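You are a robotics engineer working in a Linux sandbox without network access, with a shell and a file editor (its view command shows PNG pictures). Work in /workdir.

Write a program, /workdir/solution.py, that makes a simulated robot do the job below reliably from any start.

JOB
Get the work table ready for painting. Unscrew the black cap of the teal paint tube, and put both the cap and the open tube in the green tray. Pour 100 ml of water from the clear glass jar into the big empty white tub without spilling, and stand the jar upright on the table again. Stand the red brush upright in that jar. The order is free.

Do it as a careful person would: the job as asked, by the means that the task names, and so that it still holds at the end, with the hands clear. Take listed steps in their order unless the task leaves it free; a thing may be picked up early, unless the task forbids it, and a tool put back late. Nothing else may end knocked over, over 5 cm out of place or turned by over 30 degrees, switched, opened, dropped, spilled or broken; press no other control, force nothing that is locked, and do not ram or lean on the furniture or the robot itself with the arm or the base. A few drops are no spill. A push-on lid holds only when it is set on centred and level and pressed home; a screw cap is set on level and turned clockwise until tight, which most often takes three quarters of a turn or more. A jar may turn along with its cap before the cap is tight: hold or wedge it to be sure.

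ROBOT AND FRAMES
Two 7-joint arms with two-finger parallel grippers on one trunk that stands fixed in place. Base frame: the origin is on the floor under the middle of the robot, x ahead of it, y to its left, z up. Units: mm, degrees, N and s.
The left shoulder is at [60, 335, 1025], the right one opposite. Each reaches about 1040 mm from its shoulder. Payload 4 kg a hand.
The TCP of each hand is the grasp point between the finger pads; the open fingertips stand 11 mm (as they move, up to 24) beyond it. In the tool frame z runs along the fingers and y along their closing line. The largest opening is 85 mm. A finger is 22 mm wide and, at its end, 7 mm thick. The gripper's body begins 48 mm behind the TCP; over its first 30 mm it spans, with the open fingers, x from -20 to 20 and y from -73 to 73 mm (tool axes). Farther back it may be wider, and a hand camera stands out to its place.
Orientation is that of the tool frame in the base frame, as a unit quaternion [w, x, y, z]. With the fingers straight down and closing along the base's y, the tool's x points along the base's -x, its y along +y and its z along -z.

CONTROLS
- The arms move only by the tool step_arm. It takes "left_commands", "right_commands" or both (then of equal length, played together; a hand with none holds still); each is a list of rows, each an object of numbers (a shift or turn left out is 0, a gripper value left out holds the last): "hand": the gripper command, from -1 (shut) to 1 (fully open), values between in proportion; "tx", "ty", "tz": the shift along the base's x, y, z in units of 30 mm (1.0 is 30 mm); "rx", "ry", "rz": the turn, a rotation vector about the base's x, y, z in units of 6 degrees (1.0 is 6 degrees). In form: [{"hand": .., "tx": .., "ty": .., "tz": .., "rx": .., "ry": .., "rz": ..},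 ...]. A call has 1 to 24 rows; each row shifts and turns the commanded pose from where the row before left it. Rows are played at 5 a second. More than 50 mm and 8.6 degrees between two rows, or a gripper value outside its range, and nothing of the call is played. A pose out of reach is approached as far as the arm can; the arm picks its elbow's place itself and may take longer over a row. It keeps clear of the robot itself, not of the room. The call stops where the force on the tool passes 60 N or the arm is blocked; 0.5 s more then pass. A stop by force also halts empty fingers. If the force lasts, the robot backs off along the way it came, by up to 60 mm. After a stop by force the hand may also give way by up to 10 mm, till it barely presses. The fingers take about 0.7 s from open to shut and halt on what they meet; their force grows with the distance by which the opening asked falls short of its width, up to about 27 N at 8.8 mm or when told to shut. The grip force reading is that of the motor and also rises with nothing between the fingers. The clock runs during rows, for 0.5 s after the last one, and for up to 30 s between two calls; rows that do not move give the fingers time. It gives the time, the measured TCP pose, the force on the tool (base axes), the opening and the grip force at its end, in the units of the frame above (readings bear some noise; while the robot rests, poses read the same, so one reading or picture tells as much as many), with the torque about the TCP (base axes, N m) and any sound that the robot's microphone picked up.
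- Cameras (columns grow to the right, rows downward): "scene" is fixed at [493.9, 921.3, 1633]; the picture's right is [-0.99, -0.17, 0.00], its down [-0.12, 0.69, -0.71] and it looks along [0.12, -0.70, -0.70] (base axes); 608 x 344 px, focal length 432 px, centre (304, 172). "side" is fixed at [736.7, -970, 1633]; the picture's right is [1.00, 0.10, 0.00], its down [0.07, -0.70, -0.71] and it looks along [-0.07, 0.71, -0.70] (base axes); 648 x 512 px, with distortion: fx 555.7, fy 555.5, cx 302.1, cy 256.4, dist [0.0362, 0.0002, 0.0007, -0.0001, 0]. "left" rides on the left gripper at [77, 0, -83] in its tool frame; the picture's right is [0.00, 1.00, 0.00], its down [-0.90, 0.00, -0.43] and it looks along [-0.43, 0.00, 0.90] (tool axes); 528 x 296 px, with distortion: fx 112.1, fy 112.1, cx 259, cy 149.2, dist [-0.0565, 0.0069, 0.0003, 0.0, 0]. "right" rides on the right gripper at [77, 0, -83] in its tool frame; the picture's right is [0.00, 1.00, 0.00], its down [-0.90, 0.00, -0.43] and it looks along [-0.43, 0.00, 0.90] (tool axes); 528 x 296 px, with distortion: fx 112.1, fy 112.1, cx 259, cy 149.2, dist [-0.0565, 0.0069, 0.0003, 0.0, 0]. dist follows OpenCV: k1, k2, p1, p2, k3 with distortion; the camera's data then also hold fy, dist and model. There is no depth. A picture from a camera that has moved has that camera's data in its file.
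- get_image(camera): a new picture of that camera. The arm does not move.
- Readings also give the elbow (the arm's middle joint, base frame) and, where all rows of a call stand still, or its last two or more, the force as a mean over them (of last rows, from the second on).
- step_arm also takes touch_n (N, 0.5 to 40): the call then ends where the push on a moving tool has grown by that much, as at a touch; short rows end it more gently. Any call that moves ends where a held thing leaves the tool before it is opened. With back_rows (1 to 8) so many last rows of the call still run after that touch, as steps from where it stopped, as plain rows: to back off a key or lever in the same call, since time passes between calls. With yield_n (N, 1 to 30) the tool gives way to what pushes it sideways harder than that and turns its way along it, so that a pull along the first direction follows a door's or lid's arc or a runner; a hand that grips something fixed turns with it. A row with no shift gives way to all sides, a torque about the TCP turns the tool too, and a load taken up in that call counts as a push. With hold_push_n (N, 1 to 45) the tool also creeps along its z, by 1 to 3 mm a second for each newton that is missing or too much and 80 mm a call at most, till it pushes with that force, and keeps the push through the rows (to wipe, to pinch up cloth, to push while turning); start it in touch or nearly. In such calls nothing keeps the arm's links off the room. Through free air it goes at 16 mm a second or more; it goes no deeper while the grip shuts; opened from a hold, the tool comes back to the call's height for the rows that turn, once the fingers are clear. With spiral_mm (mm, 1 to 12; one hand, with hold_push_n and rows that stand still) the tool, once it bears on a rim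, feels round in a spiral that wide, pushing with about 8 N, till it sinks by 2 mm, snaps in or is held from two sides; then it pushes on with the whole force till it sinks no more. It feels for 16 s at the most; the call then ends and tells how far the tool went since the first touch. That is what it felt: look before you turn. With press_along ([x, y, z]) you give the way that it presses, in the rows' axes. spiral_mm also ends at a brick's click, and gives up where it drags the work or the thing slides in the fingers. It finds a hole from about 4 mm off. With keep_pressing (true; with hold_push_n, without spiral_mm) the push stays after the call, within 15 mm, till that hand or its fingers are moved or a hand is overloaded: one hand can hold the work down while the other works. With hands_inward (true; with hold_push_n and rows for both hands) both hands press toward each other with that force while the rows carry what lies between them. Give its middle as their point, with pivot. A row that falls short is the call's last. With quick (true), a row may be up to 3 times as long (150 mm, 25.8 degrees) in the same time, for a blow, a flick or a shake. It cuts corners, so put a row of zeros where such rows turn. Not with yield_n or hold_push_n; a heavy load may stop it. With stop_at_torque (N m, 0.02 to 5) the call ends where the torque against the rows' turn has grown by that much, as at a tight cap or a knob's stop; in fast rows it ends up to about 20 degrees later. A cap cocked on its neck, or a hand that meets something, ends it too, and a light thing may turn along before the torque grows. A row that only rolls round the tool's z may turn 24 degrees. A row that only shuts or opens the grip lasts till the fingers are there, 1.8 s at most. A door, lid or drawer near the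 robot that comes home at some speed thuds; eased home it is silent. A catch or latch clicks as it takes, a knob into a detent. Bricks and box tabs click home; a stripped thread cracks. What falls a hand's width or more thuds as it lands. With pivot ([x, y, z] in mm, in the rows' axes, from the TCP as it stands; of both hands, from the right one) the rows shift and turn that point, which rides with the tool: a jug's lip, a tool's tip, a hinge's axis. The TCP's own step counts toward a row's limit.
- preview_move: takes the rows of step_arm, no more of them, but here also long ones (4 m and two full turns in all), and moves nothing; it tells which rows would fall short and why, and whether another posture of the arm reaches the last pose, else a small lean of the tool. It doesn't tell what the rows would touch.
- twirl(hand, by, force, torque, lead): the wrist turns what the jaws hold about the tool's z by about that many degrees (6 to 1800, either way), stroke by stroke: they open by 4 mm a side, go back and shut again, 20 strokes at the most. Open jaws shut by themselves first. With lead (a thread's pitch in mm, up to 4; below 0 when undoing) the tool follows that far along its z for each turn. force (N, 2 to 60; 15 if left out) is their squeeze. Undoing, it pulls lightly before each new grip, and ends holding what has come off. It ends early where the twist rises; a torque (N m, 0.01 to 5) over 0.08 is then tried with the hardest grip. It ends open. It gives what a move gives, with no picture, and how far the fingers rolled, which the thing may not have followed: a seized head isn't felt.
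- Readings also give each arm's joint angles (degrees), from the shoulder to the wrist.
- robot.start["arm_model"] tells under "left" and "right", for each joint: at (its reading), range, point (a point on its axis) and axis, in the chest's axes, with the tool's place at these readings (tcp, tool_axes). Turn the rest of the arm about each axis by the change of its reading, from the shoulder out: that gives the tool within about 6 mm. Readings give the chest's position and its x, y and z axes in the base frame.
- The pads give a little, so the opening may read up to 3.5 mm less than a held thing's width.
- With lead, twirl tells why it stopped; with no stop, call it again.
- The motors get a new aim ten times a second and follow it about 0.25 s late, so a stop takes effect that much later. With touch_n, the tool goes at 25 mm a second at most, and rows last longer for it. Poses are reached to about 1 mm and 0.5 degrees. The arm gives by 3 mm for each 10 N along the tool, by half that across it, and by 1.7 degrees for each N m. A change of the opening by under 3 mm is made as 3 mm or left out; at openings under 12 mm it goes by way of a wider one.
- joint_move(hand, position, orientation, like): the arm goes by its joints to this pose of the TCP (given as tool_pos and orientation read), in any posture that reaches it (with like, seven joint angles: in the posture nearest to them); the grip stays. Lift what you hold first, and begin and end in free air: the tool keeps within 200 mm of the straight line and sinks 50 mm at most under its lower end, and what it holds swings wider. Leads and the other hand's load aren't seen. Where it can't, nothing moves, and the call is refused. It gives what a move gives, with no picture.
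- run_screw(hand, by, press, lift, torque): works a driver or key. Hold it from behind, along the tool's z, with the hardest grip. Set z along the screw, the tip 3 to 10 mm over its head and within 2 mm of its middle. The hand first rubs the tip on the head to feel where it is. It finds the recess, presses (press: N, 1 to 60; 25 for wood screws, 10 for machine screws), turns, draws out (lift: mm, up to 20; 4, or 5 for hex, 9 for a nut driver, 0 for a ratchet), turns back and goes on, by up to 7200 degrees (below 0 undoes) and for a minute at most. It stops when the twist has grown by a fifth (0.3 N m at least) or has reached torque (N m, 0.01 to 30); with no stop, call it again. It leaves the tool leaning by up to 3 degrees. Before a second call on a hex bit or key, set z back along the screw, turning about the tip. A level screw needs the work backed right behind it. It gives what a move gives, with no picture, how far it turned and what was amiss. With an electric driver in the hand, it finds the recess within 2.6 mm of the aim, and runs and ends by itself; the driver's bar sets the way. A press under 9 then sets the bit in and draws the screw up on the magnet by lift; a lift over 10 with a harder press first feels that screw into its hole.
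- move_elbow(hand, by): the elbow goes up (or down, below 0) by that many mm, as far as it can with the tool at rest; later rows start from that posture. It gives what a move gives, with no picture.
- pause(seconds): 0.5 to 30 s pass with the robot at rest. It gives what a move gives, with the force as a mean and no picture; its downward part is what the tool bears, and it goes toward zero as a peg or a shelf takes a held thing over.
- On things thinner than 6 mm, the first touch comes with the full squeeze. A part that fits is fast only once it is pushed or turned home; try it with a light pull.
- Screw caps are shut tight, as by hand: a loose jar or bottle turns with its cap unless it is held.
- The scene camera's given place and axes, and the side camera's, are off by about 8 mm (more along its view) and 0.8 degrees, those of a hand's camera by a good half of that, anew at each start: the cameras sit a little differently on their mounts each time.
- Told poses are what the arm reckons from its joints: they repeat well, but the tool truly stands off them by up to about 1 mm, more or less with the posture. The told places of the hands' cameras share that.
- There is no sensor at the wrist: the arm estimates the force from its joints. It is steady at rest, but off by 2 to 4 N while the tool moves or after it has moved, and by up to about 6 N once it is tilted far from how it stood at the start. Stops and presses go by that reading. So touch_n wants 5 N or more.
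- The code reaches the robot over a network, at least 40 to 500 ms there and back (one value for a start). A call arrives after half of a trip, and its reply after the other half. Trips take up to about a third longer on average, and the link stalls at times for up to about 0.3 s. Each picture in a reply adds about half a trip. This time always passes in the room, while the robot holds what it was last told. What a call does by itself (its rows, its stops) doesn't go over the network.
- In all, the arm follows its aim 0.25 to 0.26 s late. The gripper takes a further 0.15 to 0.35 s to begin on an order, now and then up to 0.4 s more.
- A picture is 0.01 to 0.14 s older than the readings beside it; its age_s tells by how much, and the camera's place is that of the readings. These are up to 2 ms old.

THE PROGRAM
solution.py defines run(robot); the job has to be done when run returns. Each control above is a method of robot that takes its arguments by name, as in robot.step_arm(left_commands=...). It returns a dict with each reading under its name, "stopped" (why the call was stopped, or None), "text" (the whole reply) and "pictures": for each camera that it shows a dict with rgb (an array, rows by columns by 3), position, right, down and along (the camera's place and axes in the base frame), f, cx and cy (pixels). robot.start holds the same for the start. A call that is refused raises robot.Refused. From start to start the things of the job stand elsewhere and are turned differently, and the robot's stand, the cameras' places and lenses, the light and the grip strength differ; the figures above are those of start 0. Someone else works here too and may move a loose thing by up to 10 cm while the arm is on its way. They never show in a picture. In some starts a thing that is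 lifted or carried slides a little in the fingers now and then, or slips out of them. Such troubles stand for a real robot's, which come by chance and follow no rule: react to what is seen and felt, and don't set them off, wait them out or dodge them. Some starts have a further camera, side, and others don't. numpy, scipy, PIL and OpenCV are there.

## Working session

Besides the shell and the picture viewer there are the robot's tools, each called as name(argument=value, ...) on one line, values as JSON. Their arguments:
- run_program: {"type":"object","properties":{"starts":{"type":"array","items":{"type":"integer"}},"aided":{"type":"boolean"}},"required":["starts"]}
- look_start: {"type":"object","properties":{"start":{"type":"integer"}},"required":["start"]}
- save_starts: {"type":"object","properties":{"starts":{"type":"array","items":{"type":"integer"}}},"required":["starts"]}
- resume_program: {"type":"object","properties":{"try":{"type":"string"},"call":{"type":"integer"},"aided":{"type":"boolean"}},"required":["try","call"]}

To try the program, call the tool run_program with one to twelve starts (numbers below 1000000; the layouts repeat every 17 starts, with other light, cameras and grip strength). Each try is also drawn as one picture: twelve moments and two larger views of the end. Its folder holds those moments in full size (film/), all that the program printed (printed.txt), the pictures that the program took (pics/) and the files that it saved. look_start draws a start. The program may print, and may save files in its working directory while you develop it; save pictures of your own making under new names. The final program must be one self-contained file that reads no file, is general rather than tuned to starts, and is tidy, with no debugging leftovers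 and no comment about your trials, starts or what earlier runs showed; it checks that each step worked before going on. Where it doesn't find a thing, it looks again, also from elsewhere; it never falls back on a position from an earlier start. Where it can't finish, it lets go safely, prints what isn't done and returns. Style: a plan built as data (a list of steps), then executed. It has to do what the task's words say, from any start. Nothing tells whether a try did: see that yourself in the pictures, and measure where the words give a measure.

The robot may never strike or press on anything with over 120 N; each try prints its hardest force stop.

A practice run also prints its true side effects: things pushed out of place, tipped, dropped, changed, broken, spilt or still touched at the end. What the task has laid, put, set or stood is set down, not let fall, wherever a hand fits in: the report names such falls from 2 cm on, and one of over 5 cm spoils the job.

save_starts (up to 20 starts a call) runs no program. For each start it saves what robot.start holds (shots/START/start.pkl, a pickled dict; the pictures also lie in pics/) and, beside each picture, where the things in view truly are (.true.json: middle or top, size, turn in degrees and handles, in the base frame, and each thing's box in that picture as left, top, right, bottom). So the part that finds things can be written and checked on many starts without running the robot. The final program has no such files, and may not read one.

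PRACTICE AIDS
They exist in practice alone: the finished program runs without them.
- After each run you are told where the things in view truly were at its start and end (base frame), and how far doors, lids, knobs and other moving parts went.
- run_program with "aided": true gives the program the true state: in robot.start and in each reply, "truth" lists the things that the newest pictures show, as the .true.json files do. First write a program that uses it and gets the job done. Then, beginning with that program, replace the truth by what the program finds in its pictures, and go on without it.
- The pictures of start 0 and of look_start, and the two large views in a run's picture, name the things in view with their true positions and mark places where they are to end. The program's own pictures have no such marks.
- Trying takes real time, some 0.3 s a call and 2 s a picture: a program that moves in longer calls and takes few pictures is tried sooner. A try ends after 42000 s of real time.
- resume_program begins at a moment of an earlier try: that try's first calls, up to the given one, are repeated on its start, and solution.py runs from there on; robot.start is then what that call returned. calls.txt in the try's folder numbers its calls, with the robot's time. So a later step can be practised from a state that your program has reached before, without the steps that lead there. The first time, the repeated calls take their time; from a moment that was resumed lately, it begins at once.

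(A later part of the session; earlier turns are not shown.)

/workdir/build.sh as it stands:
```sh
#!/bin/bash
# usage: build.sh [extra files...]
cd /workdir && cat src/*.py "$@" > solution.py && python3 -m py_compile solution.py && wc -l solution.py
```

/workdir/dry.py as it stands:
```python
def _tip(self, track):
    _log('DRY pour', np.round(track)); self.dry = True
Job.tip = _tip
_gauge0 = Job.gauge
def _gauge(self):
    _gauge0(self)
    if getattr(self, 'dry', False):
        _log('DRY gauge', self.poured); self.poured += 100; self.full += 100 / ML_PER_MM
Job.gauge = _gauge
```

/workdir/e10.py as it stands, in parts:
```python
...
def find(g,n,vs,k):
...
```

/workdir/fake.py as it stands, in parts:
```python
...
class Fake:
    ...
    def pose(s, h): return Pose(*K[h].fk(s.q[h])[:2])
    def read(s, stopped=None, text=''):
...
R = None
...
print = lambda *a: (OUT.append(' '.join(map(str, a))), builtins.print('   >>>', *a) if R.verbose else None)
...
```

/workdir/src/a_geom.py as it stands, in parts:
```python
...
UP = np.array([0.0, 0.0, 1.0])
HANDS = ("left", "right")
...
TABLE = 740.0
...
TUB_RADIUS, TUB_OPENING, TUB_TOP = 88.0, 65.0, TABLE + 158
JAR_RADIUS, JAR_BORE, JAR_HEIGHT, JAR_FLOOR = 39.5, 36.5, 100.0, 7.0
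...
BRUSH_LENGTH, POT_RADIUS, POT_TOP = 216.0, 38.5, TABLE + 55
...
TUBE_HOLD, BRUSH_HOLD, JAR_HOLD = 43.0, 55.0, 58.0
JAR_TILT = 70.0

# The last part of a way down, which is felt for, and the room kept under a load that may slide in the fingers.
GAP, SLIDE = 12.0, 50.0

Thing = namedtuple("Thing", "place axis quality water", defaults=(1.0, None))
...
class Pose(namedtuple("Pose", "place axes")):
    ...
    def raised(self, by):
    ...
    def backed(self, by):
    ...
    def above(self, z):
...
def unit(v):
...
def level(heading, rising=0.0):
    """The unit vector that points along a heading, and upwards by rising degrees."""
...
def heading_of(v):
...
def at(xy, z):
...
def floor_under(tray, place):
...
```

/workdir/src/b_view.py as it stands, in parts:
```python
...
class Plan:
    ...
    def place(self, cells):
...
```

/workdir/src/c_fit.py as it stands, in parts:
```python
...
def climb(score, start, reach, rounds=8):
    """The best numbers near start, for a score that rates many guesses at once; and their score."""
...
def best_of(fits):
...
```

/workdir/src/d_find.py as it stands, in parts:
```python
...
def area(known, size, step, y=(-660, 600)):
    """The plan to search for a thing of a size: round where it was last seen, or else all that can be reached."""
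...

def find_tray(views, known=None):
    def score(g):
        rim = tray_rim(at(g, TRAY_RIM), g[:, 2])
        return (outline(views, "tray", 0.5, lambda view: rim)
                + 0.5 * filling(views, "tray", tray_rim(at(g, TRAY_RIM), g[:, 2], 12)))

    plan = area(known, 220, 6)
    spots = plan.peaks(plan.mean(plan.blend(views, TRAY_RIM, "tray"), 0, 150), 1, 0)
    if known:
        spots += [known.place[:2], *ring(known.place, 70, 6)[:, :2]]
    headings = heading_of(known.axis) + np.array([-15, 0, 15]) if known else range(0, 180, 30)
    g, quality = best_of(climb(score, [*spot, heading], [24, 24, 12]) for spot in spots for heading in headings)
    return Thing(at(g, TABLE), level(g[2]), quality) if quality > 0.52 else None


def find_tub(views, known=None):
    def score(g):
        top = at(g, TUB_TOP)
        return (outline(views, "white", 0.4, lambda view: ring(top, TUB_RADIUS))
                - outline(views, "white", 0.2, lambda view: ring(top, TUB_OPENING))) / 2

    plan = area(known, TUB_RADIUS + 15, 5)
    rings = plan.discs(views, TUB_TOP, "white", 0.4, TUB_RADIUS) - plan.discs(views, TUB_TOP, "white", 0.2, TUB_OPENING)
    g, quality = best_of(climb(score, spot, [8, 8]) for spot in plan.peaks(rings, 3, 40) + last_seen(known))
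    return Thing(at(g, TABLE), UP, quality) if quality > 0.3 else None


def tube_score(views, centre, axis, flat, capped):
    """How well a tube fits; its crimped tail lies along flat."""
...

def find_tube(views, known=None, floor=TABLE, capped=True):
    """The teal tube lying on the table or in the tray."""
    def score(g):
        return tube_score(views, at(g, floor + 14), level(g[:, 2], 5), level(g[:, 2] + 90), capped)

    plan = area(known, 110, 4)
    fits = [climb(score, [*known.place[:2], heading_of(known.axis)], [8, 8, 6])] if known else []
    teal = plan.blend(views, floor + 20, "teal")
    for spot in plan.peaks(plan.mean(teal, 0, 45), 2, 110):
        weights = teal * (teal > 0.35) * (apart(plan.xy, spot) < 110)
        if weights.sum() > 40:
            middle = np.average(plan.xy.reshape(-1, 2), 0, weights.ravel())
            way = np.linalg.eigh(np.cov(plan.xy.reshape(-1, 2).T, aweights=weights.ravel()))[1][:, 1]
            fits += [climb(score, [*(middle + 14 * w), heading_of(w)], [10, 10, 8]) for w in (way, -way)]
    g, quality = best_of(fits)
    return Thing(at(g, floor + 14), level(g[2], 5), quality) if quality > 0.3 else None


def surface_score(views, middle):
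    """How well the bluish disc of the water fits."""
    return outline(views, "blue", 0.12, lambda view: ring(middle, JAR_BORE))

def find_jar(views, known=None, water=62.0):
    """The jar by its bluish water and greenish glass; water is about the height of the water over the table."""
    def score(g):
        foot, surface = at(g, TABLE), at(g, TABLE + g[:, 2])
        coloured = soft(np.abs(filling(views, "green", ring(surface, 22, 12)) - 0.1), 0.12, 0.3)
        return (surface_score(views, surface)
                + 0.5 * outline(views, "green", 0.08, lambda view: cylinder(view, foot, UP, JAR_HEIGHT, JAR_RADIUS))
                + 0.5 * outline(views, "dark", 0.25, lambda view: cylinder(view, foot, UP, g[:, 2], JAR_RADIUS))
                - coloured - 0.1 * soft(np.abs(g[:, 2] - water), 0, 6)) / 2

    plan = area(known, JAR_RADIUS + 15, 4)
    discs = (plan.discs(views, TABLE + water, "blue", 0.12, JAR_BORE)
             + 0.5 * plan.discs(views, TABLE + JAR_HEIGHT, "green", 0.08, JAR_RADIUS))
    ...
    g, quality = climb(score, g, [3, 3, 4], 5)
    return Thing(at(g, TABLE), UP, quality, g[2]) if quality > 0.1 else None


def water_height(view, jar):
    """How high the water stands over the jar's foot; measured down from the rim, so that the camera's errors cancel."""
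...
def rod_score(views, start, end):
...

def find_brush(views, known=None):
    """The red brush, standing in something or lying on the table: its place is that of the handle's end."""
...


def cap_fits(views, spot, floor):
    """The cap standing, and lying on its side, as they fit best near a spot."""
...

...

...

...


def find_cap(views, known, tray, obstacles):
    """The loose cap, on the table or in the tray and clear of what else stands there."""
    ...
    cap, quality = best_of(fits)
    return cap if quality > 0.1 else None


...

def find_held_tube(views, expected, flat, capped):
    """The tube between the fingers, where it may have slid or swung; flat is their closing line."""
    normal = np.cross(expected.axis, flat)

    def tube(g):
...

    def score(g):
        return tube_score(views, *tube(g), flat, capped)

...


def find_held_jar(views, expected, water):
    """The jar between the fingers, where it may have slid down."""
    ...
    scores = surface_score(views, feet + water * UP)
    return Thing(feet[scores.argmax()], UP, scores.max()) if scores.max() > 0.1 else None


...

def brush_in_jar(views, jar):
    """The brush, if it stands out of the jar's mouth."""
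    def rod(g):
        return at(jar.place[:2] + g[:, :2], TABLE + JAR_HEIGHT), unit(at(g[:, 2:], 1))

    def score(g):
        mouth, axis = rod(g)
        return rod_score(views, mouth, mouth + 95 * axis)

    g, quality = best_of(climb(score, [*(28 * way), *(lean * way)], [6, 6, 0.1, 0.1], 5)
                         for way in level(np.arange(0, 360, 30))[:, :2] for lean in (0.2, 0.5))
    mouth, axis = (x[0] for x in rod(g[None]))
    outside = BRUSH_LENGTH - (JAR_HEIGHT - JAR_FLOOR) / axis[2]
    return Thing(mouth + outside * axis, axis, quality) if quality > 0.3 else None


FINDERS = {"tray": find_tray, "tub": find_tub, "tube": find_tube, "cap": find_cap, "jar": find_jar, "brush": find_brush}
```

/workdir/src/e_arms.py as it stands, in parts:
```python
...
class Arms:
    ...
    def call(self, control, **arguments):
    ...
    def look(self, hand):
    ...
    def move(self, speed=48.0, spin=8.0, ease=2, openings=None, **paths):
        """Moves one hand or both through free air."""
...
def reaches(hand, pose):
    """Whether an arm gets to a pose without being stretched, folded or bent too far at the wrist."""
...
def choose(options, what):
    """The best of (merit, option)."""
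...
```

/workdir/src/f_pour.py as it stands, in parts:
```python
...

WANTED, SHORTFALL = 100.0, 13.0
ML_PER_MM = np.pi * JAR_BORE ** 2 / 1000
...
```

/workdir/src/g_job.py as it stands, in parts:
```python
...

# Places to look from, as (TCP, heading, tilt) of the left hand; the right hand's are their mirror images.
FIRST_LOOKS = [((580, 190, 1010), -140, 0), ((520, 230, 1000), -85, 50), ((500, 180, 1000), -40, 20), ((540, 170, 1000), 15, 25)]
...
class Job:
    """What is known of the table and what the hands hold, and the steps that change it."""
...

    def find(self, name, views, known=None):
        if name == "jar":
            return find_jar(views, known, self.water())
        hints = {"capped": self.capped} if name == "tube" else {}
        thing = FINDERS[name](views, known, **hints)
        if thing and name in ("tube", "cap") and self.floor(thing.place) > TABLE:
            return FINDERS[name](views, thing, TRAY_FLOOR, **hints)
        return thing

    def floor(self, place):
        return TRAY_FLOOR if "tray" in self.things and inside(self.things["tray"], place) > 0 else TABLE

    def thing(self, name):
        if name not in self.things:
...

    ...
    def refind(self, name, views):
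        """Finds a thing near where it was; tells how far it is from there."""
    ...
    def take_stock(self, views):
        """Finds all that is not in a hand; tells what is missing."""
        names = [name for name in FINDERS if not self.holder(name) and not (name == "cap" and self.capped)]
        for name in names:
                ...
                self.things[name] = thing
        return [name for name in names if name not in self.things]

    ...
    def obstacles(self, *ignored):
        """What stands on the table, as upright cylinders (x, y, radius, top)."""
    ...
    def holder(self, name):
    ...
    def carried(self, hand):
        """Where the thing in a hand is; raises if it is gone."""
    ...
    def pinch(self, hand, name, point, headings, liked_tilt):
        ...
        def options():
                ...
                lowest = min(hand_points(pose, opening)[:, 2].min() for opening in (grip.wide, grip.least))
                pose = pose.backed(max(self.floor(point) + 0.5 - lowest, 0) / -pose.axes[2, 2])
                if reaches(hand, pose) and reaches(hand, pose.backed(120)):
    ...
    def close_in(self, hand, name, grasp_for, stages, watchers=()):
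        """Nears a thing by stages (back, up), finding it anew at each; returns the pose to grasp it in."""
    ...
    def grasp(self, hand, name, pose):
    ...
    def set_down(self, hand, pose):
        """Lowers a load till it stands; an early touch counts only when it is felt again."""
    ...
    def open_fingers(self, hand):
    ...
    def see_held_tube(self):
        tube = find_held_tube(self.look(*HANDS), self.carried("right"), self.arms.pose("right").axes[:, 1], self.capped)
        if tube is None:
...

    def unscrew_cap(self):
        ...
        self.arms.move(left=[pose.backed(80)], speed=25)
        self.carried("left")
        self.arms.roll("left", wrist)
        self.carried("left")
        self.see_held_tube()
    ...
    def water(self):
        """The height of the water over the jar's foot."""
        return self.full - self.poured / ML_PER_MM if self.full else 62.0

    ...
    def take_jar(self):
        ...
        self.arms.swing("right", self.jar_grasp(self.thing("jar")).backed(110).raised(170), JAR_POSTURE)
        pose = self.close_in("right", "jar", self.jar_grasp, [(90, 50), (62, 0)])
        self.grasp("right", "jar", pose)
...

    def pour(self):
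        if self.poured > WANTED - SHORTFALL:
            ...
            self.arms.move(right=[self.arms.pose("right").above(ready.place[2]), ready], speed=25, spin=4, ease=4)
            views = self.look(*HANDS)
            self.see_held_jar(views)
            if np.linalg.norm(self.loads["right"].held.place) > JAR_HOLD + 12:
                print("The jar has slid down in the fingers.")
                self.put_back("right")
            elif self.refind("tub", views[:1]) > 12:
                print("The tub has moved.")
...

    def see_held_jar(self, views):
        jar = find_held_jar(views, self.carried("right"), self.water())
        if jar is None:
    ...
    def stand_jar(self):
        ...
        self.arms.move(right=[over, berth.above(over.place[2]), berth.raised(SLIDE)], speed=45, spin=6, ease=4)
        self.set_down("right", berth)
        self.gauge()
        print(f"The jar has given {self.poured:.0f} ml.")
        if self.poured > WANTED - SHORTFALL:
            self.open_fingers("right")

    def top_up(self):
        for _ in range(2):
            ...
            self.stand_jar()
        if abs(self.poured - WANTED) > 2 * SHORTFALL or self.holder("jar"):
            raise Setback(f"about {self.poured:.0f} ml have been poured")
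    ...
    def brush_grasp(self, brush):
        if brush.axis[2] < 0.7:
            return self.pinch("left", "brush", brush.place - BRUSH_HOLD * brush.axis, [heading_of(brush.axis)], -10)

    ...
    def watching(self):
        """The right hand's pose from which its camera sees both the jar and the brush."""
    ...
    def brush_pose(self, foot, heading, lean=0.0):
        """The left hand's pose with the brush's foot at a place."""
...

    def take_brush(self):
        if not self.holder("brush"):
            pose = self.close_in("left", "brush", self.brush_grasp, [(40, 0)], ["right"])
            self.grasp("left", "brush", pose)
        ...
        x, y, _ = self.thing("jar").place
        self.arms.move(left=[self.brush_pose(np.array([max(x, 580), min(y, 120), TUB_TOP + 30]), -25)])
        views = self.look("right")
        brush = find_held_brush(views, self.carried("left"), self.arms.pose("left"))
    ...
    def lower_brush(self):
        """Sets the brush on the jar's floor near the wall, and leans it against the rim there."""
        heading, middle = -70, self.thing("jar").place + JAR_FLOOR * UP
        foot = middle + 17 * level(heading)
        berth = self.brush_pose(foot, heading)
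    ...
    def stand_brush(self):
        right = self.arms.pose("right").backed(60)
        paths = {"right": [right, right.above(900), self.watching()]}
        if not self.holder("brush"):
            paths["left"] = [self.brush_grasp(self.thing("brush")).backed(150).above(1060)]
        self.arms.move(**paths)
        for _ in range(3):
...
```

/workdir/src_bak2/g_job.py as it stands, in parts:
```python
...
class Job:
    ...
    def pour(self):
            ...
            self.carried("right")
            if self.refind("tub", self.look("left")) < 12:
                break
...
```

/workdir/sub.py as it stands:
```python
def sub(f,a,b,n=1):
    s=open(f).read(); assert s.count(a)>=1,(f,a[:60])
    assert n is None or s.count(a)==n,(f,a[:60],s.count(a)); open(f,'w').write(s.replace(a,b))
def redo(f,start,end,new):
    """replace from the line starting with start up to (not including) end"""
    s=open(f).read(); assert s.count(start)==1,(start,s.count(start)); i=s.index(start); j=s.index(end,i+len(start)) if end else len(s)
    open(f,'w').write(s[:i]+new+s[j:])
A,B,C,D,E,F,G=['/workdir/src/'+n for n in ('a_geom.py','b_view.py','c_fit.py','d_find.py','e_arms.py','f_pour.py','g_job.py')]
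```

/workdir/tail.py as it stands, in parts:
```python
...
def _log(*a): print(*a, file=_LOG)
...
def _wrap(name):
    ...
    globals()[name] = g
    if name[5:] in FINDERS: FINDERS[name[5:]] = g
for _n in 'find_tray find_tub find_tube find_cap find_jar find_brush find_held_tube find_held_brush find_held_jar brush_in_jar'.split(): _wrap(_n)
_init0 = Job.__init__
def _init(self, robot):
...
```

```bash
cd /workdir && cp -r src src_bak4 && cat > ed1.py <<'EOF'
from sub import *
# finders
sub(D,'return Thing(at(g, TABLE), UP, quality, g[2]) if quality > 0.1 else None','return Thing(at(g, TABLE), UP, quality, g[2]) if quality > 0.31 else None')
sub(D,'return cap if quality > 0.1 else None','return cap if quality > 0.38 else None')
sub(D,'if scores.max() > 0.1 else None','if scores.max() > 0.18 else None')
sub(D,'''def find_held_tube(views, expected, flat, capped):
    """The tube between''','''def find_held_tube(views, expected, flat):
    """The capped tube between''')
sub(D,'return tube_score(views, *tube(g), flat, capped)','return tube_score(views, *tube(g), flat, True)')
redo(D,'\n\nFINDERS = {',None,'')
sub(D,'''def find_tube(views, known=None, floor=TABLE, capped=True):
    """The teal tube lying on the table or in the tray."""
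    def score(g):
        return tube_score(views, at(g, floor + 14), level(g[:, 2], 5), level(g[:, 2] + 90), capped)

    plan = area(known, 110, 4)
''','''def find_tube(views, known, tray, capped):
    """The teal tube lying on the table or in the tray."""
    def score(g):
        return tube_score(views, at(g, floor + 14), level(g[:, 2], 5), level(g[:, 2] + 90), capped)

    plan, floor = area(known, 110, 4), floor_under(tray, known.place) if known else TABLE
''')
sub(D,'''    g, quality = best_of(fits)
    return Thing(at(g, floor + 14), level(g[2], 5), quality) if quality > 0.3 else None
''','''    g, quality = best_of(fits)
    if fits and floor_under(tray, g) != floor:
        floor = floor_under(tray, g)
        g, quality = climb(score, g, [8, 8, 4])
    return Thing(at(g, floor + 14), level(g[2], 5), quality) if quality > 0.3 else None
''')
sub(D,'def find_tray(views, known=None):','def find_tray(views, known):')
sub(D,'def find_tub(views, known=None):','def find_tub(views, known):')
sub(D,'def find_jar(views, known=None, water=62.0):','def find_jar(views, known, water):')
redo(D,'def find_brush(','def cap_fits','''def brush_in_jar(views, jar):
    """The brush, if it stands out of the jar's mouth."""
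    def rod(g):
        return at(jar.place[:2] + g[:, :2], TABLE + JAR_HEIGHT), unit(at(g[:, 2:], 1))

    def score(g):
        mouth, axis = rod(g)
        return rod_score(views, mouth, mouth + 95 * axis)

    g, quality = best_of(climb(score, [*(28 * way), *(lean * way)], [6, 6, 0.1, 0.1], 5)
                         for way in level(np.arange(0, 360, 30))[:, :2] for lean in (0.2, 0.5))
    mouth, axis = (x[0] for x in rod(g[None]))
    outside = BRUSH_LENGTH - (JAR_HEIGHT - JAR_FLOOR) / axis[2]
    return Thing(mouth + outside * axis, axis, quality) if quality > 0.3 else None


def find_brush(views, known, jar):
    """The red brush, standing in something or lying on the table: its place is that of the handle's end."""
    fits = (finder(views, known) for finder in (standing_brush, lying_brush))
    return next((brush for brush in fits if brush.quality > 0.42), None) or jar and brush_in_jar(views, jar)


''')
s=open(D).read(); i=s.rindex('\n\ndef brush_in_jar'); open(D,'w').write(s[:i])
# job
redo(G,'    def find(self, name','    def thing(self','''    def find(self, name, views, known=None):
        tray = self.things.get("tray")
        return {"tray": lambda: find_tray(views, known),
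                "tub": lambda: find_tub(views, known),
                "jar": lambda: find_jar(views, known, self.water()),
                "tube": lambda: find_tube(views, known, tray, self.capped),
                "brush": lambda: find_brush(views, known, self.things.get("jar")),
                "cap": lambda: find_cap(views, known, tray, self.obstacles("cap", "tray"))}[name]()

''')
redo(G,'        names = [name for name in FINDERS','        return [name for name in names','''        names = [name for name in THINGS if not self.holder(name) and not (name == "cap" and self.capped)]
        for name in names:
            known = self.things.pop(name, None)
            near, anywhere = known and self.find(name, views, known), self.find(name, views)
            if near or anywhere:
                self.things[name] = near if near and not (anywhere and anywhere.quality > near.quality + 0.05) else anywhere
''')
sub(G,'max(self.floor(point) + 0.5 - lowest, 0)','max(floor_under(self.things.get("tray"), point) + 0.5 - lowest, 0)')
sub(G,'# Places to look from,','THINGS = ("tray", "tub", "jar", "tube", "brush", "cap")\n\n# Places to look from,')
sub(G,'self.arms.pose("right").axes[:, 1], self.capped)','self.arms.pose("right").axes[:, 1])')
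sub(G,'''        self.carried("left")
        self.see_held_tube()
''','''        self.carried("left")
        self.carried("right")
''')
sub(G,'else 62.0','else USUAL_WATER')
sub(F,'WANTED, SHORTFALL = 100.0, 13.0','WANTED, SHORTFALL, USUAL_WATER = 100.0, 13.0, 64.0')
redo(G,'''        pose = self.close_in("right", "jar"''','    def pour(self)','''        pose = self.close_in("right", "jar", self.jar_grasp, [(90, 50), (GAUGE_BACK, 0)])
        self.full = self.full or self.gauge()
        self.grasp("right", "jar", pose)

    def gauge(self):
        """The height of the water in the jar, which stands on the table just before the right hand."""
        views = self.look("right")
        self.refind("jar", views)
        return water_height(views[0], self.things["jar"])

''')
sub(G,'''            views = self.look(*HANDS)
            self.see_held_jar(views)
''','''            self.see_held_jar()
''')
sub(G,'self.refind("tub", views[:1])','self.refind("tub", self.look("left"))')
sub(G,'''def see_held_jar(self, views):
        jar = find_held_jar(views,''','''def see_held_jar(self):
        jar = find_held_jar(self.look("right"),''')
redo(G,'''        self.set_down("right", berth)
        self.gauge()''','    def top_up','''        self.set_down("right", berth)
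        self.open_fingers("right")
        self.arms.move(right=[berth.backed(GAUGE_BACK)], speed=25)
        self.poured = (self.full - self.gauge()) * ML_PER_MM
        print(f"The jar has given {self.poured:.0f} ml.")

''')
sub(G,' > 2 * SHORTFALL or self.holder("jar"):',' > 2 * SHORTFALL:')
sub(A,'JAR_TILT = 70.0\n','JAR_TILT = 70.0\n\n# How far the hand stands back from its hold on the jar to read the water\'s height.\nGAUGE_BACK = 62.0\n')
sub(G,'''    def take_brush(self):''','''    def brush_heading(self, foot, liked):
        """The heading nearest to a liked one with which the left hand can lower the brush to a place."""
        headings = [heading for heading in liked + np.arange(-75, 46, 15)
                    if all(reaches("left", self.brush_pose(foot + lift * UP, heading)) for lift in (0, 90))]
        return choose(((-abs(heading - liked), heading) for heading in headings), "hold the brush upright")

    def take_brush(self):''')
sub(G,'self.brush_grasp, [(40, 0)], ["right"])','self.brush_grasp, [(110, 30), (40, 0)], ["right"])')
sub(G,'''        self.arms.move(left=[self.brush_pose(np.array([max(x, 580), min(y, 120), TUB_TOP + 30]), -25)])
''','''        foot = np.array([max(x, 580), min(y, 120), TUB_TOP + 30])
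        self.arms.move(left=[self.brush_pose(foot, self.brush_heading(foot, -25))])
''')
sub(G,'''        heading, middle = -70, self.thing("jar").place + JAR_FLOOR * UP
''','''        middle = self.thing("jar").place + JAR_FLOOR * UP
        heading = self.brush_heading(middle, -70)
''')
sub(G,'''        right = self.arms.pose("right").backed(60)
        paths = {"right": [right, right.above(900), self.watching()]}
        if not self.holder("brush"):
            paths["left"] = [self.brush_grasp(self.thing("brush")).backed(150).above(1060)]
''','''        paths = {"right": [self.arms.pose("right").above(900), self.watching()]}
        if not self.holder("brush"):
            paths["left"] = [self.brush_grasp(self.thing("brush")).backed(110).raised(30).above(1060)]
''')
EOF
python3 ed1.py && tail -30 src/d_find.py && cat fake.py ev.py evs.sh
```

```text
        return tube_score(views, *tube(g), flat, True)

    g, quality = best_of(climb(score, [along, 0, 0, swing, 0], [3, 3, 1, 0.06, 0], 3)
                         for along in (-18, -9, 0, 9, 18) for swing in (-0.3, -0.15, 0, 0.15, 0.3))
    g, quality = climb(score, g, [1.5, 1.5, 1, 0.03, 0.02])
    return Thing(*(x[0] for x in tube(g[None])), quality) if quality > 0.25 else None


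def find_held_jar(views, expected, water):
    """The jar between the fingers, where it may have slid down."""
    feet = expected.place - np.outer(np.arange(-6, JAR_HOLD + 8), UP)
    scores = surface_score(views, feet + water * UP)
    return Thing(feet[scores.argmax()], UP, scores.max()) if scores.max() > 0.18 else None


def find_held_brush(views, expected, pose):
    """The brush hanging from the fingers, between whose pads it may have swung."""
    closing = pose.axes[:, 1]
    across = np.cross(closing, expected.axis)

    def rod(g):
        return pose.place + g[:, :2] @ [across, closing], unit(expected.axis + g[:, 2:] * across)

    def score(g):
        held, axis = rod(g)
        return rod_score(views, held - 20 * axis, held - 80 * axis)

    g, quality = best_of(climb(score, [0, 0, swing], [4, 0, 0.05], 4) for swing in np.arange(-4, 5) / 10)
    held, axis = (x[0] for x in rod(g[None]))
    return Thing(held + BRUSH_HOLD * axis, axis, quality) if quality > 0.25 else None
"""Offline kinematic stand-in: runs the real job code against truth, reports postures and clearances."""
import glob, pickle, sys, builtins
exec(''.join(open(f).read() for f in sorted(glob.glob('/workdir/src/*.py'))))
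from kin import Kin
np.set_printoptions(precision=0, suppress=True, linewidth=200)
START = pickle.load(open('/workdir/shots/0/start.pkl', 'rb')); LAY = pickle.load(open('/workdir/layouts.pk', 'rb'))
K = {h: Kin(START, h) for h in HANDS}
def seg(a, b, n): return a + (b - a) * np.linspace(0, 1, n)[:, None]
class Fake:
    class Refused(Exception): pass
    def __init__(s, lay, verbose=False, events=None):
        t = LAY[lay]; t = {x['name']: x for x in t} if isinstance(t, list) else t
        d = pickle.load(open(f'/workdir/shots/{lay}/start.pkl', 'rb'))
        s.q = {h: np.array(d[h + '_joint angles']) for h in HANDS}; s.w = {h: 85.0 for h in HANDS}
        C = s.C = np.array(t['work table']['top'])
        c = lambda n: np.array(t[n]['centre'], float)
        ax = level(20, 82)
        s.o = dict(tray=Thing(at(c('letter tray'), TABLE), level(t['letter tray']['yaw'])), tub=Thing(at(c('mixing tub'), TABLE), UP),
                   jar=Thing(at(c('rinsing jar'), TABLE), UP, 1, 63.0), tube=Thing(c('paint tube'), level(45, 5)), brush=Thing(c('flat brush') + 108 * ax, ax))
        s.pots = [C[:2] + p for p in ((-85, -80), (-50, 12), (-90, 108), (-55, 210))]
        s.held = {}; s.t = 0; s.verbose = verbose; s.worst = {}; s.notes = []; s.events = events or {}; s.n = 0; s.wet = None
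        s.start = s.read()
    def pose(s, h): return Pose(*K[h].fk(s.q[h])[:2])
    def read(s, stopped=None, text=''):
        r = dict(t=s.t, stopped=stopped, text=text, pictures={})
        for h in HANDS:
            p = s.pose(h); r.update({h + '_tool_pos': p.place, h + '_orientation': np.roll(Rotation.from_matrix(p.axes).as_quat(), 1), h + '_gripper_width': s.w[h], h + '_joint angles': s.q[h].copy()})
        return r
    def who(s):
        f = sys._getframe(); out = []
        while f:
            if isinstance(f.f_locals.get('self'), Job) and f.f_code.co_name[0] != '<': out.append(f.f_code.co_name)
            f = f.f_back
        return '<'.join(out[:2])
    def parts(s):
        P = {'table': [(0, 0, 9000, TABLE - 3)], 'pots': [(*p, POT_RADIUS, POT_TOP) for p in s.pots], 'cup': [(*(s.C[:2] + (45, 60)), 42, 845)],
             'spray': [(*(s.C[:2] + (80, 305)), 50, 965)], 'stand': [(942, -700, 40, 2000)], 'rack': [(s.C[0] + x, s.C[1] + 640, 60, 1800) for x in (-120, -40, 40)]}
        held = [n for n, _ in s.held.values()]
        for n, t in s.o.items():
            if n in held: continue
            if n == 'tray': P[n] = [(*p[:2], 4, TRAY_RIM) for p in tray_rim(t.place, heading_of(t.axis), 4)]
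            elif n == 'tube': P[n] = [(*(t.place + k * t.axis)[:2], 20, t.place[2] + 20) for k in range(-60, 70, 10)]
            elif n == 'brush': P[n] = [(*(t.place - k * t.axis)[:2], 6, (t.place - k * t.axis)[2]) for k in range(0, 200, 20)]
            else: P[n] = [(*t.place[:2], *{'tub': (TUB_RADIUS, TUB_TOP), 'jar': (JAR_RADIUS, 840), 'cap': (18, t.place[2] + 12)}[n])]
        return {k: np.array(v, float) for k, v in P.items()}
    def points(s, h):
        x, R, P, A = K[h].fk(s.q[h]); p = Pose(x, R)
        arm = np.concatenate([seg(P[1], P[3], 8), seg(P[3], P[5], 8), seg(P[5], p.backed(200).place, 4)])
        cam = x + np.array([[77 + a, b, -83 + c] for a in (-15, 15) for b in (-22, 22) for c in (-15, 15)]) @ R.T
        return arm, np.concatenate([hand_points(p, s.w[h]), cam])
    def load_points(s, h):
        n, held = s.held[h]; t = s.pose(h).carrying(held); s.o[n] = t
        side = np.linalg.svd(t.axis[None])[2][1:]; a = np.radians(np.arange(0, 360, 30)); circ = np.c_[np.cos(a), np.sin(a)] @ side
        if n == 'jar': return np.concatenate([t.place + z * t.axis + JAR_RADIUS * circ for z in (0, 50, 100)])
        if n == 'brush': return seg(t.place, t.place - 216 * t.axis, 12)
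        if n == 'cap': return np.concatenate([t.place + z * t.axis + CAP_RADIUS * circ for z in (-12.2, 12.2)])
        return np.concatenate([[t.place - 75 * t.axis - 7 * UP], t.place + 52 * t.axis + 18.5 * circ])
    def note(s, key, v):
        if v < s.worst.get(key, (1e9,))[0]: s.worst[key] = (v, s.who())
    def check(s, hands):
        parts = s.parts(); pts = {h: s.points(h) for h in HANDS}
        for h in hands:
            arm, hand = pts[h]
            for k, o in parts.items():
                s.note((h[0] + '-arm', k), clearance(arm, o) - 47)
                if not (k == s.target.get(h)): s.note((h[0] + '-hand', k), clearance(hand, o))
                if h in s.held and k != 'table' and (s.held[h][0], k) not in (('brush', 'cup'), ('brush', 'jar')): s.note((s.held[h][0], k), clearance(s.load_points(h), o))
            if h in s.held: s.load_points(h)
            s.note((h[0], 'limit'), np.min(np.minimum(s.q[h] - K[h].rng[:, 0], K[h].rng[:, 1] - s.q[h])) + 5)
            s.note((h[0], 'J2'), s.q[h][1] + 10)
        d = lambda a, b: np.linalg.norm(a[:, None] - b, axis=2).min()
        (a, b), (c, e) = pts['left'], pts['right']
        s.note(('arms', ''), min(d(a, c) - 94, d(a, e) - 47, d(b, c) - 47, d(b, e)))
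    target = {}
    def fingers(s, h, w):
        p = s.pose(h)
        if h in s.held:
            if w > s.w[h] + 3:
                n, _ = s.held.pop(h); s.w[h] = w; s.target = {**s.target, h: n}
                if n == 'cap': s.o[n] = Thing(at(s.o[n].place, s.floor(s.o[n].place) + 12.2), UP)
            return
        if w < s.w[h]:
            for n, t in s.o.items():
                grasp, width = {'tube': (t.place + 43 * t.axis, 36.3), 'jar': (t.place + 58 * UP, 77.5), 'brush': (t.place - 35 * t.axis, 8.5), 'cap': (t.place, 36.5)}.get(n, (None, 0))
                if grasp is not None and w < width and np.linalg.norm(grasp - p.place) < 26: s.held[h] = (n, p.own(t)); s.w[h] = width; return
        s.w[h] = w
    def floor(s, p): return TRAY_FLOOR if inside(s.o['tray'], p) > 0 else TABLE
    def done(s, what, hands, stopped=None, text=''):
        s.t += 0.8; s.n += 1
        if s.verbose: builtins.print(s.n, 't%.0f' % s.t, what, s.who(), *['%s%s q%s' % (h[0], s.pose(h).place, s.q[h]) for h in hands], stopped or '')
        for key, fn in list(s.events.items()):
            if key[0] in s.who():
                if key[1] <= 0: fn(s)
                else: s.events[(key[0], key[1] - 1)] = fn
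                del s.events[key]
        return s.read(stopped, text)
    def step_arm(s, touch_n=None, **c):
        rows = {k[:-9]: v for k, v in c.items()}; aim = {h: s.pose(h) for h in rows}; n = len(next(iter(rows.values())))
        assert all(len(v) == n for v in rows.values()) and 1 <= n <= 24
        for i in range(n):
            s.t += 0.2
            for h in rows:
                r = rows[h][i]; d = 30 * np.array([r.get(k, 0) for k in ('tx', 'ty', 'tz')]); w = 6 * np.array([r.get(k, 0) for k in ('rx', 'ry', 'rz')])
                if np.linalg.norm(d) > 50 or np.linalg.norm(w) > (24 if np.linalg.norm(d) < 0.01 and np.linalg.norm(np.cross(w, aim[h].axes[:, 2])) < 0.3 else 8.6): raise s.Refused(f'row too long {d} {w}')
                aim[h] = Pose(aim[h].place + d, Rotation.from_rotvec(np.radians(w)).as_matrix() @ aim[h].axes)
                q, e, _ = K[h].ik(aim[h].place, aim[h].axes, s.q[h], 30)
                s.note((h[0], 'jump'), 45 - np.abs(q - s.q[h]).max()); s.q[h] = q
                if e > 3: s.notes.append(f'{h} out of reach {e:.0f} in {s.who()} q{q}'); return s.done('rows', rows)
                if 'hand' in r: s.fingers(h, (r['hand'] + 1) * 42.5); s.t += 0.4
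            s.check(rows)
            for h in rows:
                if touch_n and h in s.held:
                    low = s.load_points(h); low = low[low[:, 2].argmin()]
                    if low[2] <= (747 if s.held[h][0] == 'brush' else s.floor(low)) + 0.5: return s.done('rows', rows, 'touch')
        return s.done('rows%d' % n, rows)
    def joint_move(s, hand, position, orientation, like):
        R = Rotation.from_quat(np.roll(orientation, -1)).as_matrix(); q, e, _ = K[hand].ik(np.array(position), R, like, 200, np.array(like))
        if e > 1: raise s.Refused('no posture')
        q0 = s.q[hand]; z = min(s.pose(hand).place[2], position[2])
        for a in np.linspace(0, 1, 15):
            s.q[hand] = q0 + a * (q - q0)
            if s.pose(hand).place[2] > z - 50: w = dict(s.worst); s.check([hand]); s.worst.update({k: v for k, v in w.items() if k[1] == 'J2'})
        s.worst.pop((hand[0], 'J2'), None) if q0[1] < 0 else None
        s.t += 2 + np.abs(q - q0).max() / 30
        return s.done('swing', [hand])
    def twirl(s, hand, **k):
        p, t = s.pose(hand), s.o['tube']; s.t += 29
        assert np.linalg.norm(t.place + 87.5 * t.axis - p.place) < 8
        s.q[hand][6] = -153; s.o['cap'] = Thing(t.place + 75 * t.axis, -t.axis); s.held[hand] = ('cap', s.pose(hand).own(s.o['cap'])); s.w[hand] = 36.5
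        return s.done('twirl', [hand], 'come off', 'come off')
    def pause(s, seconds): s.t += seconds; return s.done('pause', [])
def slip(hand, dx=(0, 0), heading=None):
    def f(s):
        n, _ = s.held.pop(hand); t = s.o[n]; p = t.place + [*dx, 0]; s.w[hand] = GRIPS[n].shut
        s.o[n] = {'cap': Thing(at(p, s.floor(p) + (12.2 if heading is None else 18.5)), UP if heading is None else level(heading)),
                  'tube': Thing(at(p, s.floor(p) + 14), level(heading or 0, 5)), 'brush': Thing(at(p, 745), level(heading or 0))}[n]
    return f
def slide(hand, by):
    def g(s): n, h = s.held[hand]; s.held[hand] = (n, h._replace(place=h.place - by * h.axis)); s.load_points(hand)
    def f(s): s.events[('', 0)] = g
    return f
def slump(s): j = s.o['jar'].place; a = level(-60, 56); s.o['brush'] = Thing(j + 7 * UP - 28 * level(-60) + 216 * a, a)
def push(name, dx):
    def f(s): s.o[name] = s.o[name]._replace(place=s.o[name].place + [*dx, 0])
    return f
R = None
Arms.look = lambda self, hand: hand
calibrate = lambda views: ({}, 999)
find_pots = lambda views: R.pots
def _find(self, name, views, known=None): return R.o.get(name)
Job.find = _find
find_held_tube = lambda *a: R.o['tube']
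find_held_brush = lambda *a: R.o['brush']
find_jar = lambda *a, **k: R.o['jar']
brush_in_jar = lambda views, jar: R.o['brush'] if apart(R.o['brush'].place - 216 * R.o['brush'].axis, jar.place) < 30 else None
_close0 = Job.close_in
def _close(self, hand, name, *a, **k): R.target = {**R.target, hand: name}; return _close0(self, hand, name, *a, **k)
Job.close_in = _close
_tip0 = Job.tip
find_held_jar = lambda *a: R.o['jar']
def _tip(self, track):
    R.wet = R.wet or R.t; w = self.water(); _tip0(self, track)
    n, h = R.held['right']; R.held['right'] = (n, h._replace(water=w - outflow(w, track) / ML_PER_MM)); R.load_points('right')
Job.tip = _tip
OUT = []
print = lambda *a: (OUT.append(' '.join(map(str, a))), builtins.print('   >>>', *a) if R.verbose else None)
def sim(lay, verbose=False, events=None, limit=8):
    global R
    R = Fake(lay, verbose, events); OUT.clear(); run(R)
    bad = {k: v for k, v in R.worst.items() if v[0] < limit and not (k[1] == 'table' and k[0].endswith('hand') and v[0] > 0)}
    builtins.print(f'L{lay} t{R.t:.0f} wet{R.t - (R.wet or R.t):.0f}', '|'.join(o for o in OUT if 'given 100' not in o and 'by 9 deg' not in o)[:300], R.notes[:2] or '', ' '.join(f'{k[0]}/{k[1]}:{v[0]:.0f}@{v[1]}' for k, v in bad.items()))
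if __name__ == '__main__':
    for lay in map(int, sys.argv[1:]) if sys.argv[1:] else range(17): sim(lay, len(sys.argv) == 2)
from fake import *
import fake
E_={'jarslide':lambda:{('gauge',0):None}}
which=sys.argv[1]; lays=list(map(int,sys.argv[2:])) or range(0,17)
for lay in lays:
    ev={'jarslide':{('grasp<take_jar',1):slide('right',40)},
        'capdrop':{('unscrew_cap',4):slip('left',(0,0))},
        'capfar':{('unscrew_cap',4):slip('left',(-130,-120),30)},
        'tubedrop':{('put_in_tray',0):slip('right',(0,0),120)},
        'tubedrop2':{('take_tube',2):slip('right',(-20,-20),-150)},
        'brushslide':{('stand_brush',2):slide('left',25)},
        'brushdrop':{('stand_brush',4):slip('left',(-30,-10),40)},'brushdrop2':{('stand_brush',4):slip('left',(-70,-40),-130)},'slump':{('open_fingers<lower_brush',0):slump},'none':{}}[which]
    fake.sim(lay,len(lays)==1,ev)
#!/bin/bash
cd /workdir
for w in "$@"; do (python3 ev.py $w 0 1 3 5 6 9 10 13 15 > /tmp/e_$w.txt 2>&1) & [ $(jobs -r | wc -l) -ge 2 ] && wait -n; done; wait
for w in "$@"; do echo "== $w"; sed -E "s/ l-hand\/tray:[3-7]@open_fingers<put_in_tray//; s/Setback in '[^']*'://g; s/ the (cap|tube|brush) is not in the (left|right) hand.\|The [a-z]* is out of the [a-z]* hand.\|/LOST /" /tmp/e_$w.txt | cut -c1-300 | tail -12; done
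```

```bash
cd /workdir && python3 - <<'EOF'
from sub import *
sub('fake.py',"find_jar = lambda *a, **k: R.o['jar']","water_height = lambda view, jar: R.o['jar'].water")
sub('fake.py',"t.place - 35 * t.axis","t.place - 55 * t.axis")
sub('tail.py',"    if name[5:] in FINDERS: FINDERS[name[5:]] = g\n","")
sub('tail.py',"_init0 = Job.__init__","""_wh0 = water_height
def water_height(view, jar):
    r = _wh0(view, jar); _log('     water_height %.1f' % r); return r
_init0 = Job.__init__""")
open('dry.py','w').write('''def _weigh(self):
    p = self.arms.pose('right'); out = []
    for k in range(2):
        self.arms.move(right=[p.raised(25)], speed=25); self.arms.move(right=[p], speed=10)
        for j in range(2):
            r = self.arms.call('pause', seconds=1.5); out.append((r['right_ft_force'], r['right_wrist_torque']))
    _log('WEIGH', out)
def _tip(self, track):
    _log('DRY pour', np.round(track)); self.dry = True; _weigh(self)
Job.tip = _tip
_gauge0 = Job.gauge
def _gauge(self):
    h = _gauge0(self)
    if getattr(self, 'dry', False):
        _log('DRY gauge', self.full, h); self.full += 100 / ML_PER_MM
    return h
Job.gauge = _gauge
''')
EOF
time python3 fake.py 2>&1 | cut -c1-260
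```

```text
L0 t173 wet47 The job is done.  l-hand/tray:6@open_fingers<put_in_tray
L1 t169 wet46 The job is done.  l-hand/tray:6@open_fingers<put_in_tray
L2 t169 wet45 The job is done.  l-hand/tray:7@open_fingers<put_in_tray
L3 t174 wet46 The job is done.  l-hand/tray:6@open_fingers<put_in_tray
L4 t169 wet45 The job is done.  
L5 t173 wet46 The job is done.  
L6 t168 wet45 The job is done.  l-hand/tray:6@open_fingers<put_in_tray
L7 t173 wet46 The job is done.  l-hand/tray:6@open_fingers<put_in_tray
L8 t172 wet46 The job is done.  l-hand/tray:6@open_fingers<put_in_tray
L9 t171 wet46 The job is done.  l-hand/tray:3@open_fingers<put_in_tray l/jump:3@lower_brush<stand_brush
L10 t170 wet46 The job is done.  l/jump:4@lower_brush<stand_brush
L11 t172 wet46 The job is done.  l-hand/tray:6@open_fingers<put_in_tray
L12 t171 wet46 The job is done.  l/jump:7@lower_brush<stand_brush
L13 t175 wet46 The job is done.  
L14 t170 wet46 The job is done.  l-hand/tray:6@open_fingers<put_in_tray
L15 t174 wet46 The job is done.  l-hand/tray:3@open_fingers<put_in_tray l/jump:3@lower_brush<stand_brush
L16 t172 wet46 The job is done.  l-hand/tray:6@open_fingers<put_in_tray
real	0m29.012s
user	0m29.038s
sys	0m0.084s
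```

```bash
cd /workdir && time ./evs.sh brushdrop brushdrop2 slump jarslide 2>&1 | cut -c1-240; python3 fake.py 9 | tail -22 | cut -c1-200
```

```text
== brushdrop
L0 t286 wet160  the brush does not stand in the jar.| the left hand fell short (None).| the left hand fell short (None).| the left hand fell short (None).| ['left out of reach 94 in stand_brush q[ 33.  68.  13.   2. -14. 117. -75.]', 'left 
L1 t226 wet103  the brush does not stand in the jar.|The job is done.  l-arm/tub:-37@set_down<lower_brush l-hand/tub:-33@set_down<lower_brush l-hand/jar:-7@grasp<take_brush l/limit:5@lower_brush<stand_brush
L3 t270 wet143  the brush does not stand in the jar.| the left hand fell short (None).| the left hand fell short (None).| the left hand fell short (None).| ['left out of reach 7 in lower_brush<stand_brush q[  33.   30.   -8.  134.  175.   7
L5 t229 wet103  the brush does not stand in the jar.|The job is done.  l-arm/tub:-37@set_down<lower_brush l-hand/tub:6@set_down<lower_brush l-hand/jar:-7@grasp<take_brush l/limit:5@lower_brush<stand_brush
L6 t225 wet103  the brush does not stand in the jar.|The job is done.  l-arm/tub:-37@set_down<lower_brush l-hand/tub:-33@set_down<lower_brush l-hand/jar:-7@grasp<take_brush l/limit:5@lower_brush<stand_brush
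L9 t267 wet142  the brush does not stand in the jar.| the left hand fell short (None).| the left hand fell short (None).| the left hand fell short (None).| ['left out of reach 85 in lower_brush<stand_brush q[   5.   31.  -28.  141.  175.   
L10 t266 wet142  the brush does not stand in the jar.| the left hand fell short (None).| the left hand fell short (None).| the left hand fell short (None).| ['left out of reach 83 in lower_brush<stand_brush q[   6.   32.  -27.  138.  175.  
L13 t256 wet128  the brush does not stand in the jar.| the left hand fell short (None).| the left hand fell short (None).| the left hand fell short (None).| ['left out of reach 53 in lower_brush<stand_brush q[  24.   33.  -21.  131.  175.  
L15 t269 wet141  the brush does not stand in the jar.| the left hand fell short (None).| the left hand fell short (None).| the left hand fell short (None).| ['left out of reach 11 in lower_brush<stand_brush q[  23.   29.  -10.  139.  175.  
== brushdrop2
L0 t289 wet162  the brush does not stand in the jar.| the left hand fell short (None).| the left hand fell short (None).| the left hand fell short (None).| ['left out of reach 94 in stand_brush q[ 45.  70.  -3.   2.  32. 117.  97.]', 'left 
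L1 t228 wet105  the brush does not stand in the jar.|The job is done.  l-hand/jar:-3@take_brush<stand_brush
L3 t233 wet105  the brush does not stand in the jar.|The job is done.  l-hand/jar:-3@take_brush<stand_brush
L5 t231 wet105  the brush does not stand in the jar.|The job is done.  l-hand/jar:-3@take_brush<stand_brush
L6 t227 wet105  the brush does not stand in the jar.|The job is done.  l-hand/jar:-3@take_brush<stand_brush
L9 t230 wet105  the brush does not stand in the jar.|The job is done.  l-hand/jar:-3@take_brush<stand_brush l/jump:3@lower_brush<stand_brush
L10 t229 wet105  the brush does not stand in the jar.|The job is done.  l-hand/jar:-3@take_brush<stand_brush l/jump:4@lower_brush<stand_brush
L13 t288 wet160  the brush does not stand in the jar.| the left hand fell short (None).| the left hand fell short (None).| the left hand fell short (None).| ['left out of reach 29 in stand_brush q[ 64.  63. -11.   5.  36. 117.  73.]', 'left
L15 t232 wet105  the brush does not stand in the jar.|The job is done.  l-hand/jar:-3@take_brush<stand_brush l/jump:3@lower_brush<stand_brush
== slump
L0 t197 wet71 The brush leans in the jar by 34 degrees.|The job is done.  l/jump:-3@take_brush<stand_brush
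L1 t193 wet70 The brush leans in the jar by 34 degrees.|The job is done. 
L3 t198 wet70 The brush leans in the jar by 34 degrees.|The job is done. 
L5 t197 wet70 The brush leans in the jar by 34 degrees.|The job is done.  
L6 t192 wet69 The brush leans in the jar by 34 degrees.|The job is done. 
L9 t195 wet70 The brush leans in the jar by 34 degrees.|The job is done.  l/jump:3@lower_brush<stand_brush
L10 t194 wet70 The brush leans in the jar by 34 degrees.|The job is done.  l/jump:4@lower_brush<stand_brush
L13 t199 wet70 The brush leans in the jar by 34 degrees.|The job is done.  
L15 t198 wet70 The brush leans in the jar by 34 degrees.|The job is done.  l/jump:3@lower_brush<stand_brush
== jarslide
L0 t207 wet47 The jar has slid down in the fingers.|The job is done. 
L1 t199 wet46 The jar has slid down in the fingers.|The job is done. 
L3 t207 wet46 The jar has slid down in the fingers.|The job is done. 
L5 t205 wet46 The jar has slid down in the fingers.|The job is done.  
L6 t197 wet45 The jar has slid down in the fingers.|The job is done. 
L9 t201 wet46 The jar has slid down in the fingers.|The job is done.  l/jump:5@lower_brush<stand_brush
L10 t199 wet46 The jar has slid down in the fingers.|The job is done.  l/jump:7@lower_brush<stand_brush
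L13 t207 wet46 The jar has slid down in the fingers.|The job is done.  
L15 t206 wet46 The jar has slid down in the fingers.|The job is done.  l/jump:6@lower_brush<stand_brush
40 t136 rows15 stand_jar r[496.  15. 848.] q[  8.  55.  -1. 120.  69. -67.  -5.] 
41 t139 rows8 set_down<stand_jar r[496.  15. 810.] q[  8.  61.  -1. 118.  68. -69.  -1.] 
42 t141 rows set_down<stand_jar r[496.  15. 798.] q[  9.  63.  -1. 117.  67. -69.   0.] touch
43 t142 rows1 open_fingers<stand_jar r[496.  15. 798.] q[  9.  63.  -1. 117.  67. -69.   0.] 
44 t144 rows4 stand_jar r[482. -41. 819.] q[  2.  59.   2. 122.  75. -72.   1.] 
   >>> The jar has given 100 ml.
45 t148 rows16 stand_brush r[ 590. -195.  960.] q[-12.  45.  10. 100. 100. -81. -35.] l[ 807.   69. 1060.] q[ 22.  39.  16.  69. -51.  33.  46.] 
46 t149 rows3 close_in<_close l[ 807.   69. 1008.] q[ 19.  42.  10.  74. -56.  26.  54.] 
47 t151 rows3 close_in<_close l[852.  39. 933.] q[ 19.  53.   8.  65. -58.  22.  56.] 
48 t154 rows9 grasp<take_brush l[878.  23. 907.] q[ 20.  59.  11.  57. -57.  24.  52.] 
49 t155 rows1 grasp<take_brush l[878.  23. 907.] q[ 20.  59.  11.  57. -57.  24.  52.] 
50 t157 rows5 take_brush<stand_brush l[ 896.   29. 1041.] q[ 22.  56.  24.  40. -49.  43.  32.] 
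51 t159 rows8 take_brush<stand_brush l[ 580.   20. 1089.] q[ 67.  14.  40. 112. -45.   3.  36.] 
52 t162 rows11 lower_brush<stand_brush l[503.   4. 948.] q[-29.  51. -68. 119. -56.  -2. 115.] 
53 t164 rows6 set_down<lower_brush l[503.   4. 920.] q[-29.  58. -70. 120. -53.  -9. 117.] 
54 t166 rows set_down<lower_brush l[503.   4. 908.] q[-29.  61. -71. 120. -51. -11. 117.] touch
55 t168 rows5 lower_brush<stand_brush l[511. -20. 906.] q[-10.  42. -46. 113. -62.   7. 112.] 
56 t169 rows1 open_fingers<lower_brush l[511. -20. 906.] q[-10.  42. -46. 113. -62.   7. 112.] 
57 t171 rows5 lower_brush<stand_brush l[ 482.   62. 1009.] q[-19.  19. -35. 115. -54.  34.  99.] 
   >>> The brush leans in the jar by 9 degrees.
   >>> The job is done.
L9 t171 wet46 The job is done.  l-hand/tray:3@open_fingers<put_in_tray l/jump:3@lower_brush<stand_brush
real	0m39.141s
user	1m16.172s
sys	0m0.174s
```

```bash
cd /workdir && python3 - <<'EOF'
from sub import *
sub(G,'[heading_of(brush.axis)], -10)','[heading_of(brush.axis)], -25)')
EOF
./evs.sh brushdrop brushdrop2 2>&1 | cut -c1-200; ./build.sh tail.py dry.py
```

```text
== brushdrop
L0 t286 wet160  the brush does not stand in the jar.| the left hand fell short (None).| the left hand fell short (None).| the left hand fell short (None).| ['left out of reach 94 in stand_brush q[ 33.
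L1 t226 wet103  the brush does not stand in the jar.|The job is done.  l-arm/tub:-37@set_down<lower_brush l-hand/tub:-33@set_down<lower_brush l-hand/jar:-7@grasp<take_brush l/limit:5@lower_brush<stand
L3 t270 wet143  the brush does not stand in the jar.| the left hand fell short (None).| the left hand fell short (None).| the left hand fell short (None).| ['left out of reach 7 in lower_brush<stand_b
L5 t229 wet103  the brush does not stand in the jar.|The job is done.  l-arm/tub:-37@set_down<lower_brush l-hand/tub:6@set_down<lower_brush l-hand/jar:-7@grasp<take_brush l/limit:5@lower_brush<stand_b
L6 t225 wet103  the brush does not stand in the jar.|The job is done.  l-arm/tub:-37@set_down<lower_brush l-hand/tub:-33@set_down<lower_brush l-hand/jar:-7@grasp<take_brush l/limit:5@lower_brush<stand
L9 t267 wet142  the brush does not stand in the jar.| the left hand fell short (None).| the left hand fell short (None).| the left hand fell short (None).| ['left out of reach 85 in lower_brush<stand_
L10 t266 wet142  the brush does not stand in the jar.| the left hand fell short (None).| the left hand fell short (None).| the left hand fell short (None).| ['left out of reach 83 in lower_brush<stand
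L13 t256 wet128  the brush does not stand in the jar.| the left hand fell short (None).| the left hand fell short (None).| the left hand fell short (None).| ['left out of reach 53 in lower_brush<stand
L15 t269 wet141  the brush does not stand in the jar.| the left hand fell short (None).| the left hand fell short (None).| the left hand fell short (None).| ['left out of reach 11 in lower_brush<stand
== brushdrop2
L0 t289 wet162  the brush does not stand in the jar.| the left hand fell short (None).| the left hand fell short (None).| the left hand fell short (None).| ['left out of reach 94 in stand_brush q[ 45.
L1 t228 wet105  the brush does not stand in the jar.|The job is done.  l-hand/jar:-3@take_brush<stand_brush
L3 t233 wet105  the brush does not stand in the jar.|The job is done.  l-hand/jar:-3@take_brush<stand_brush
L5 t231 wet105  the brush does not stand in the jar.|The job is done.  l-hand/jar:-3@take_brush<stand_brush
L6 t227 wet105  the brush does not stand in the jar.|The job is done.  l-hand/jar:-3@take_brush<stand_brush
L9 t230 wet105  the brush does not stand in the jar.|The job is done.  l-hand/jar:-3@take_brush<stand_brush l/jump:3@lower_brush<stand_brush
L10 t229 wet105  the brush does not stand in the jar.|The job is done.  l-hand/jar:-3@take_brush<stand_brush l/jump:4@lower_brush<stand_brush
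L13 t288 wet160  the brush does not stand in the jar.| the left hand fell short (None).| the left hand fell short (None).| the left hand fell short (None).| ['left out of reach 29 in stand_brush q[ 64
L15 t232 wet105  the brush does not stand in the jar.|The job is done.  l-hand/jar:-3@take_brush<stand_brush l/jump:3@lower_brush<stand_brush
1587 solution.py
```

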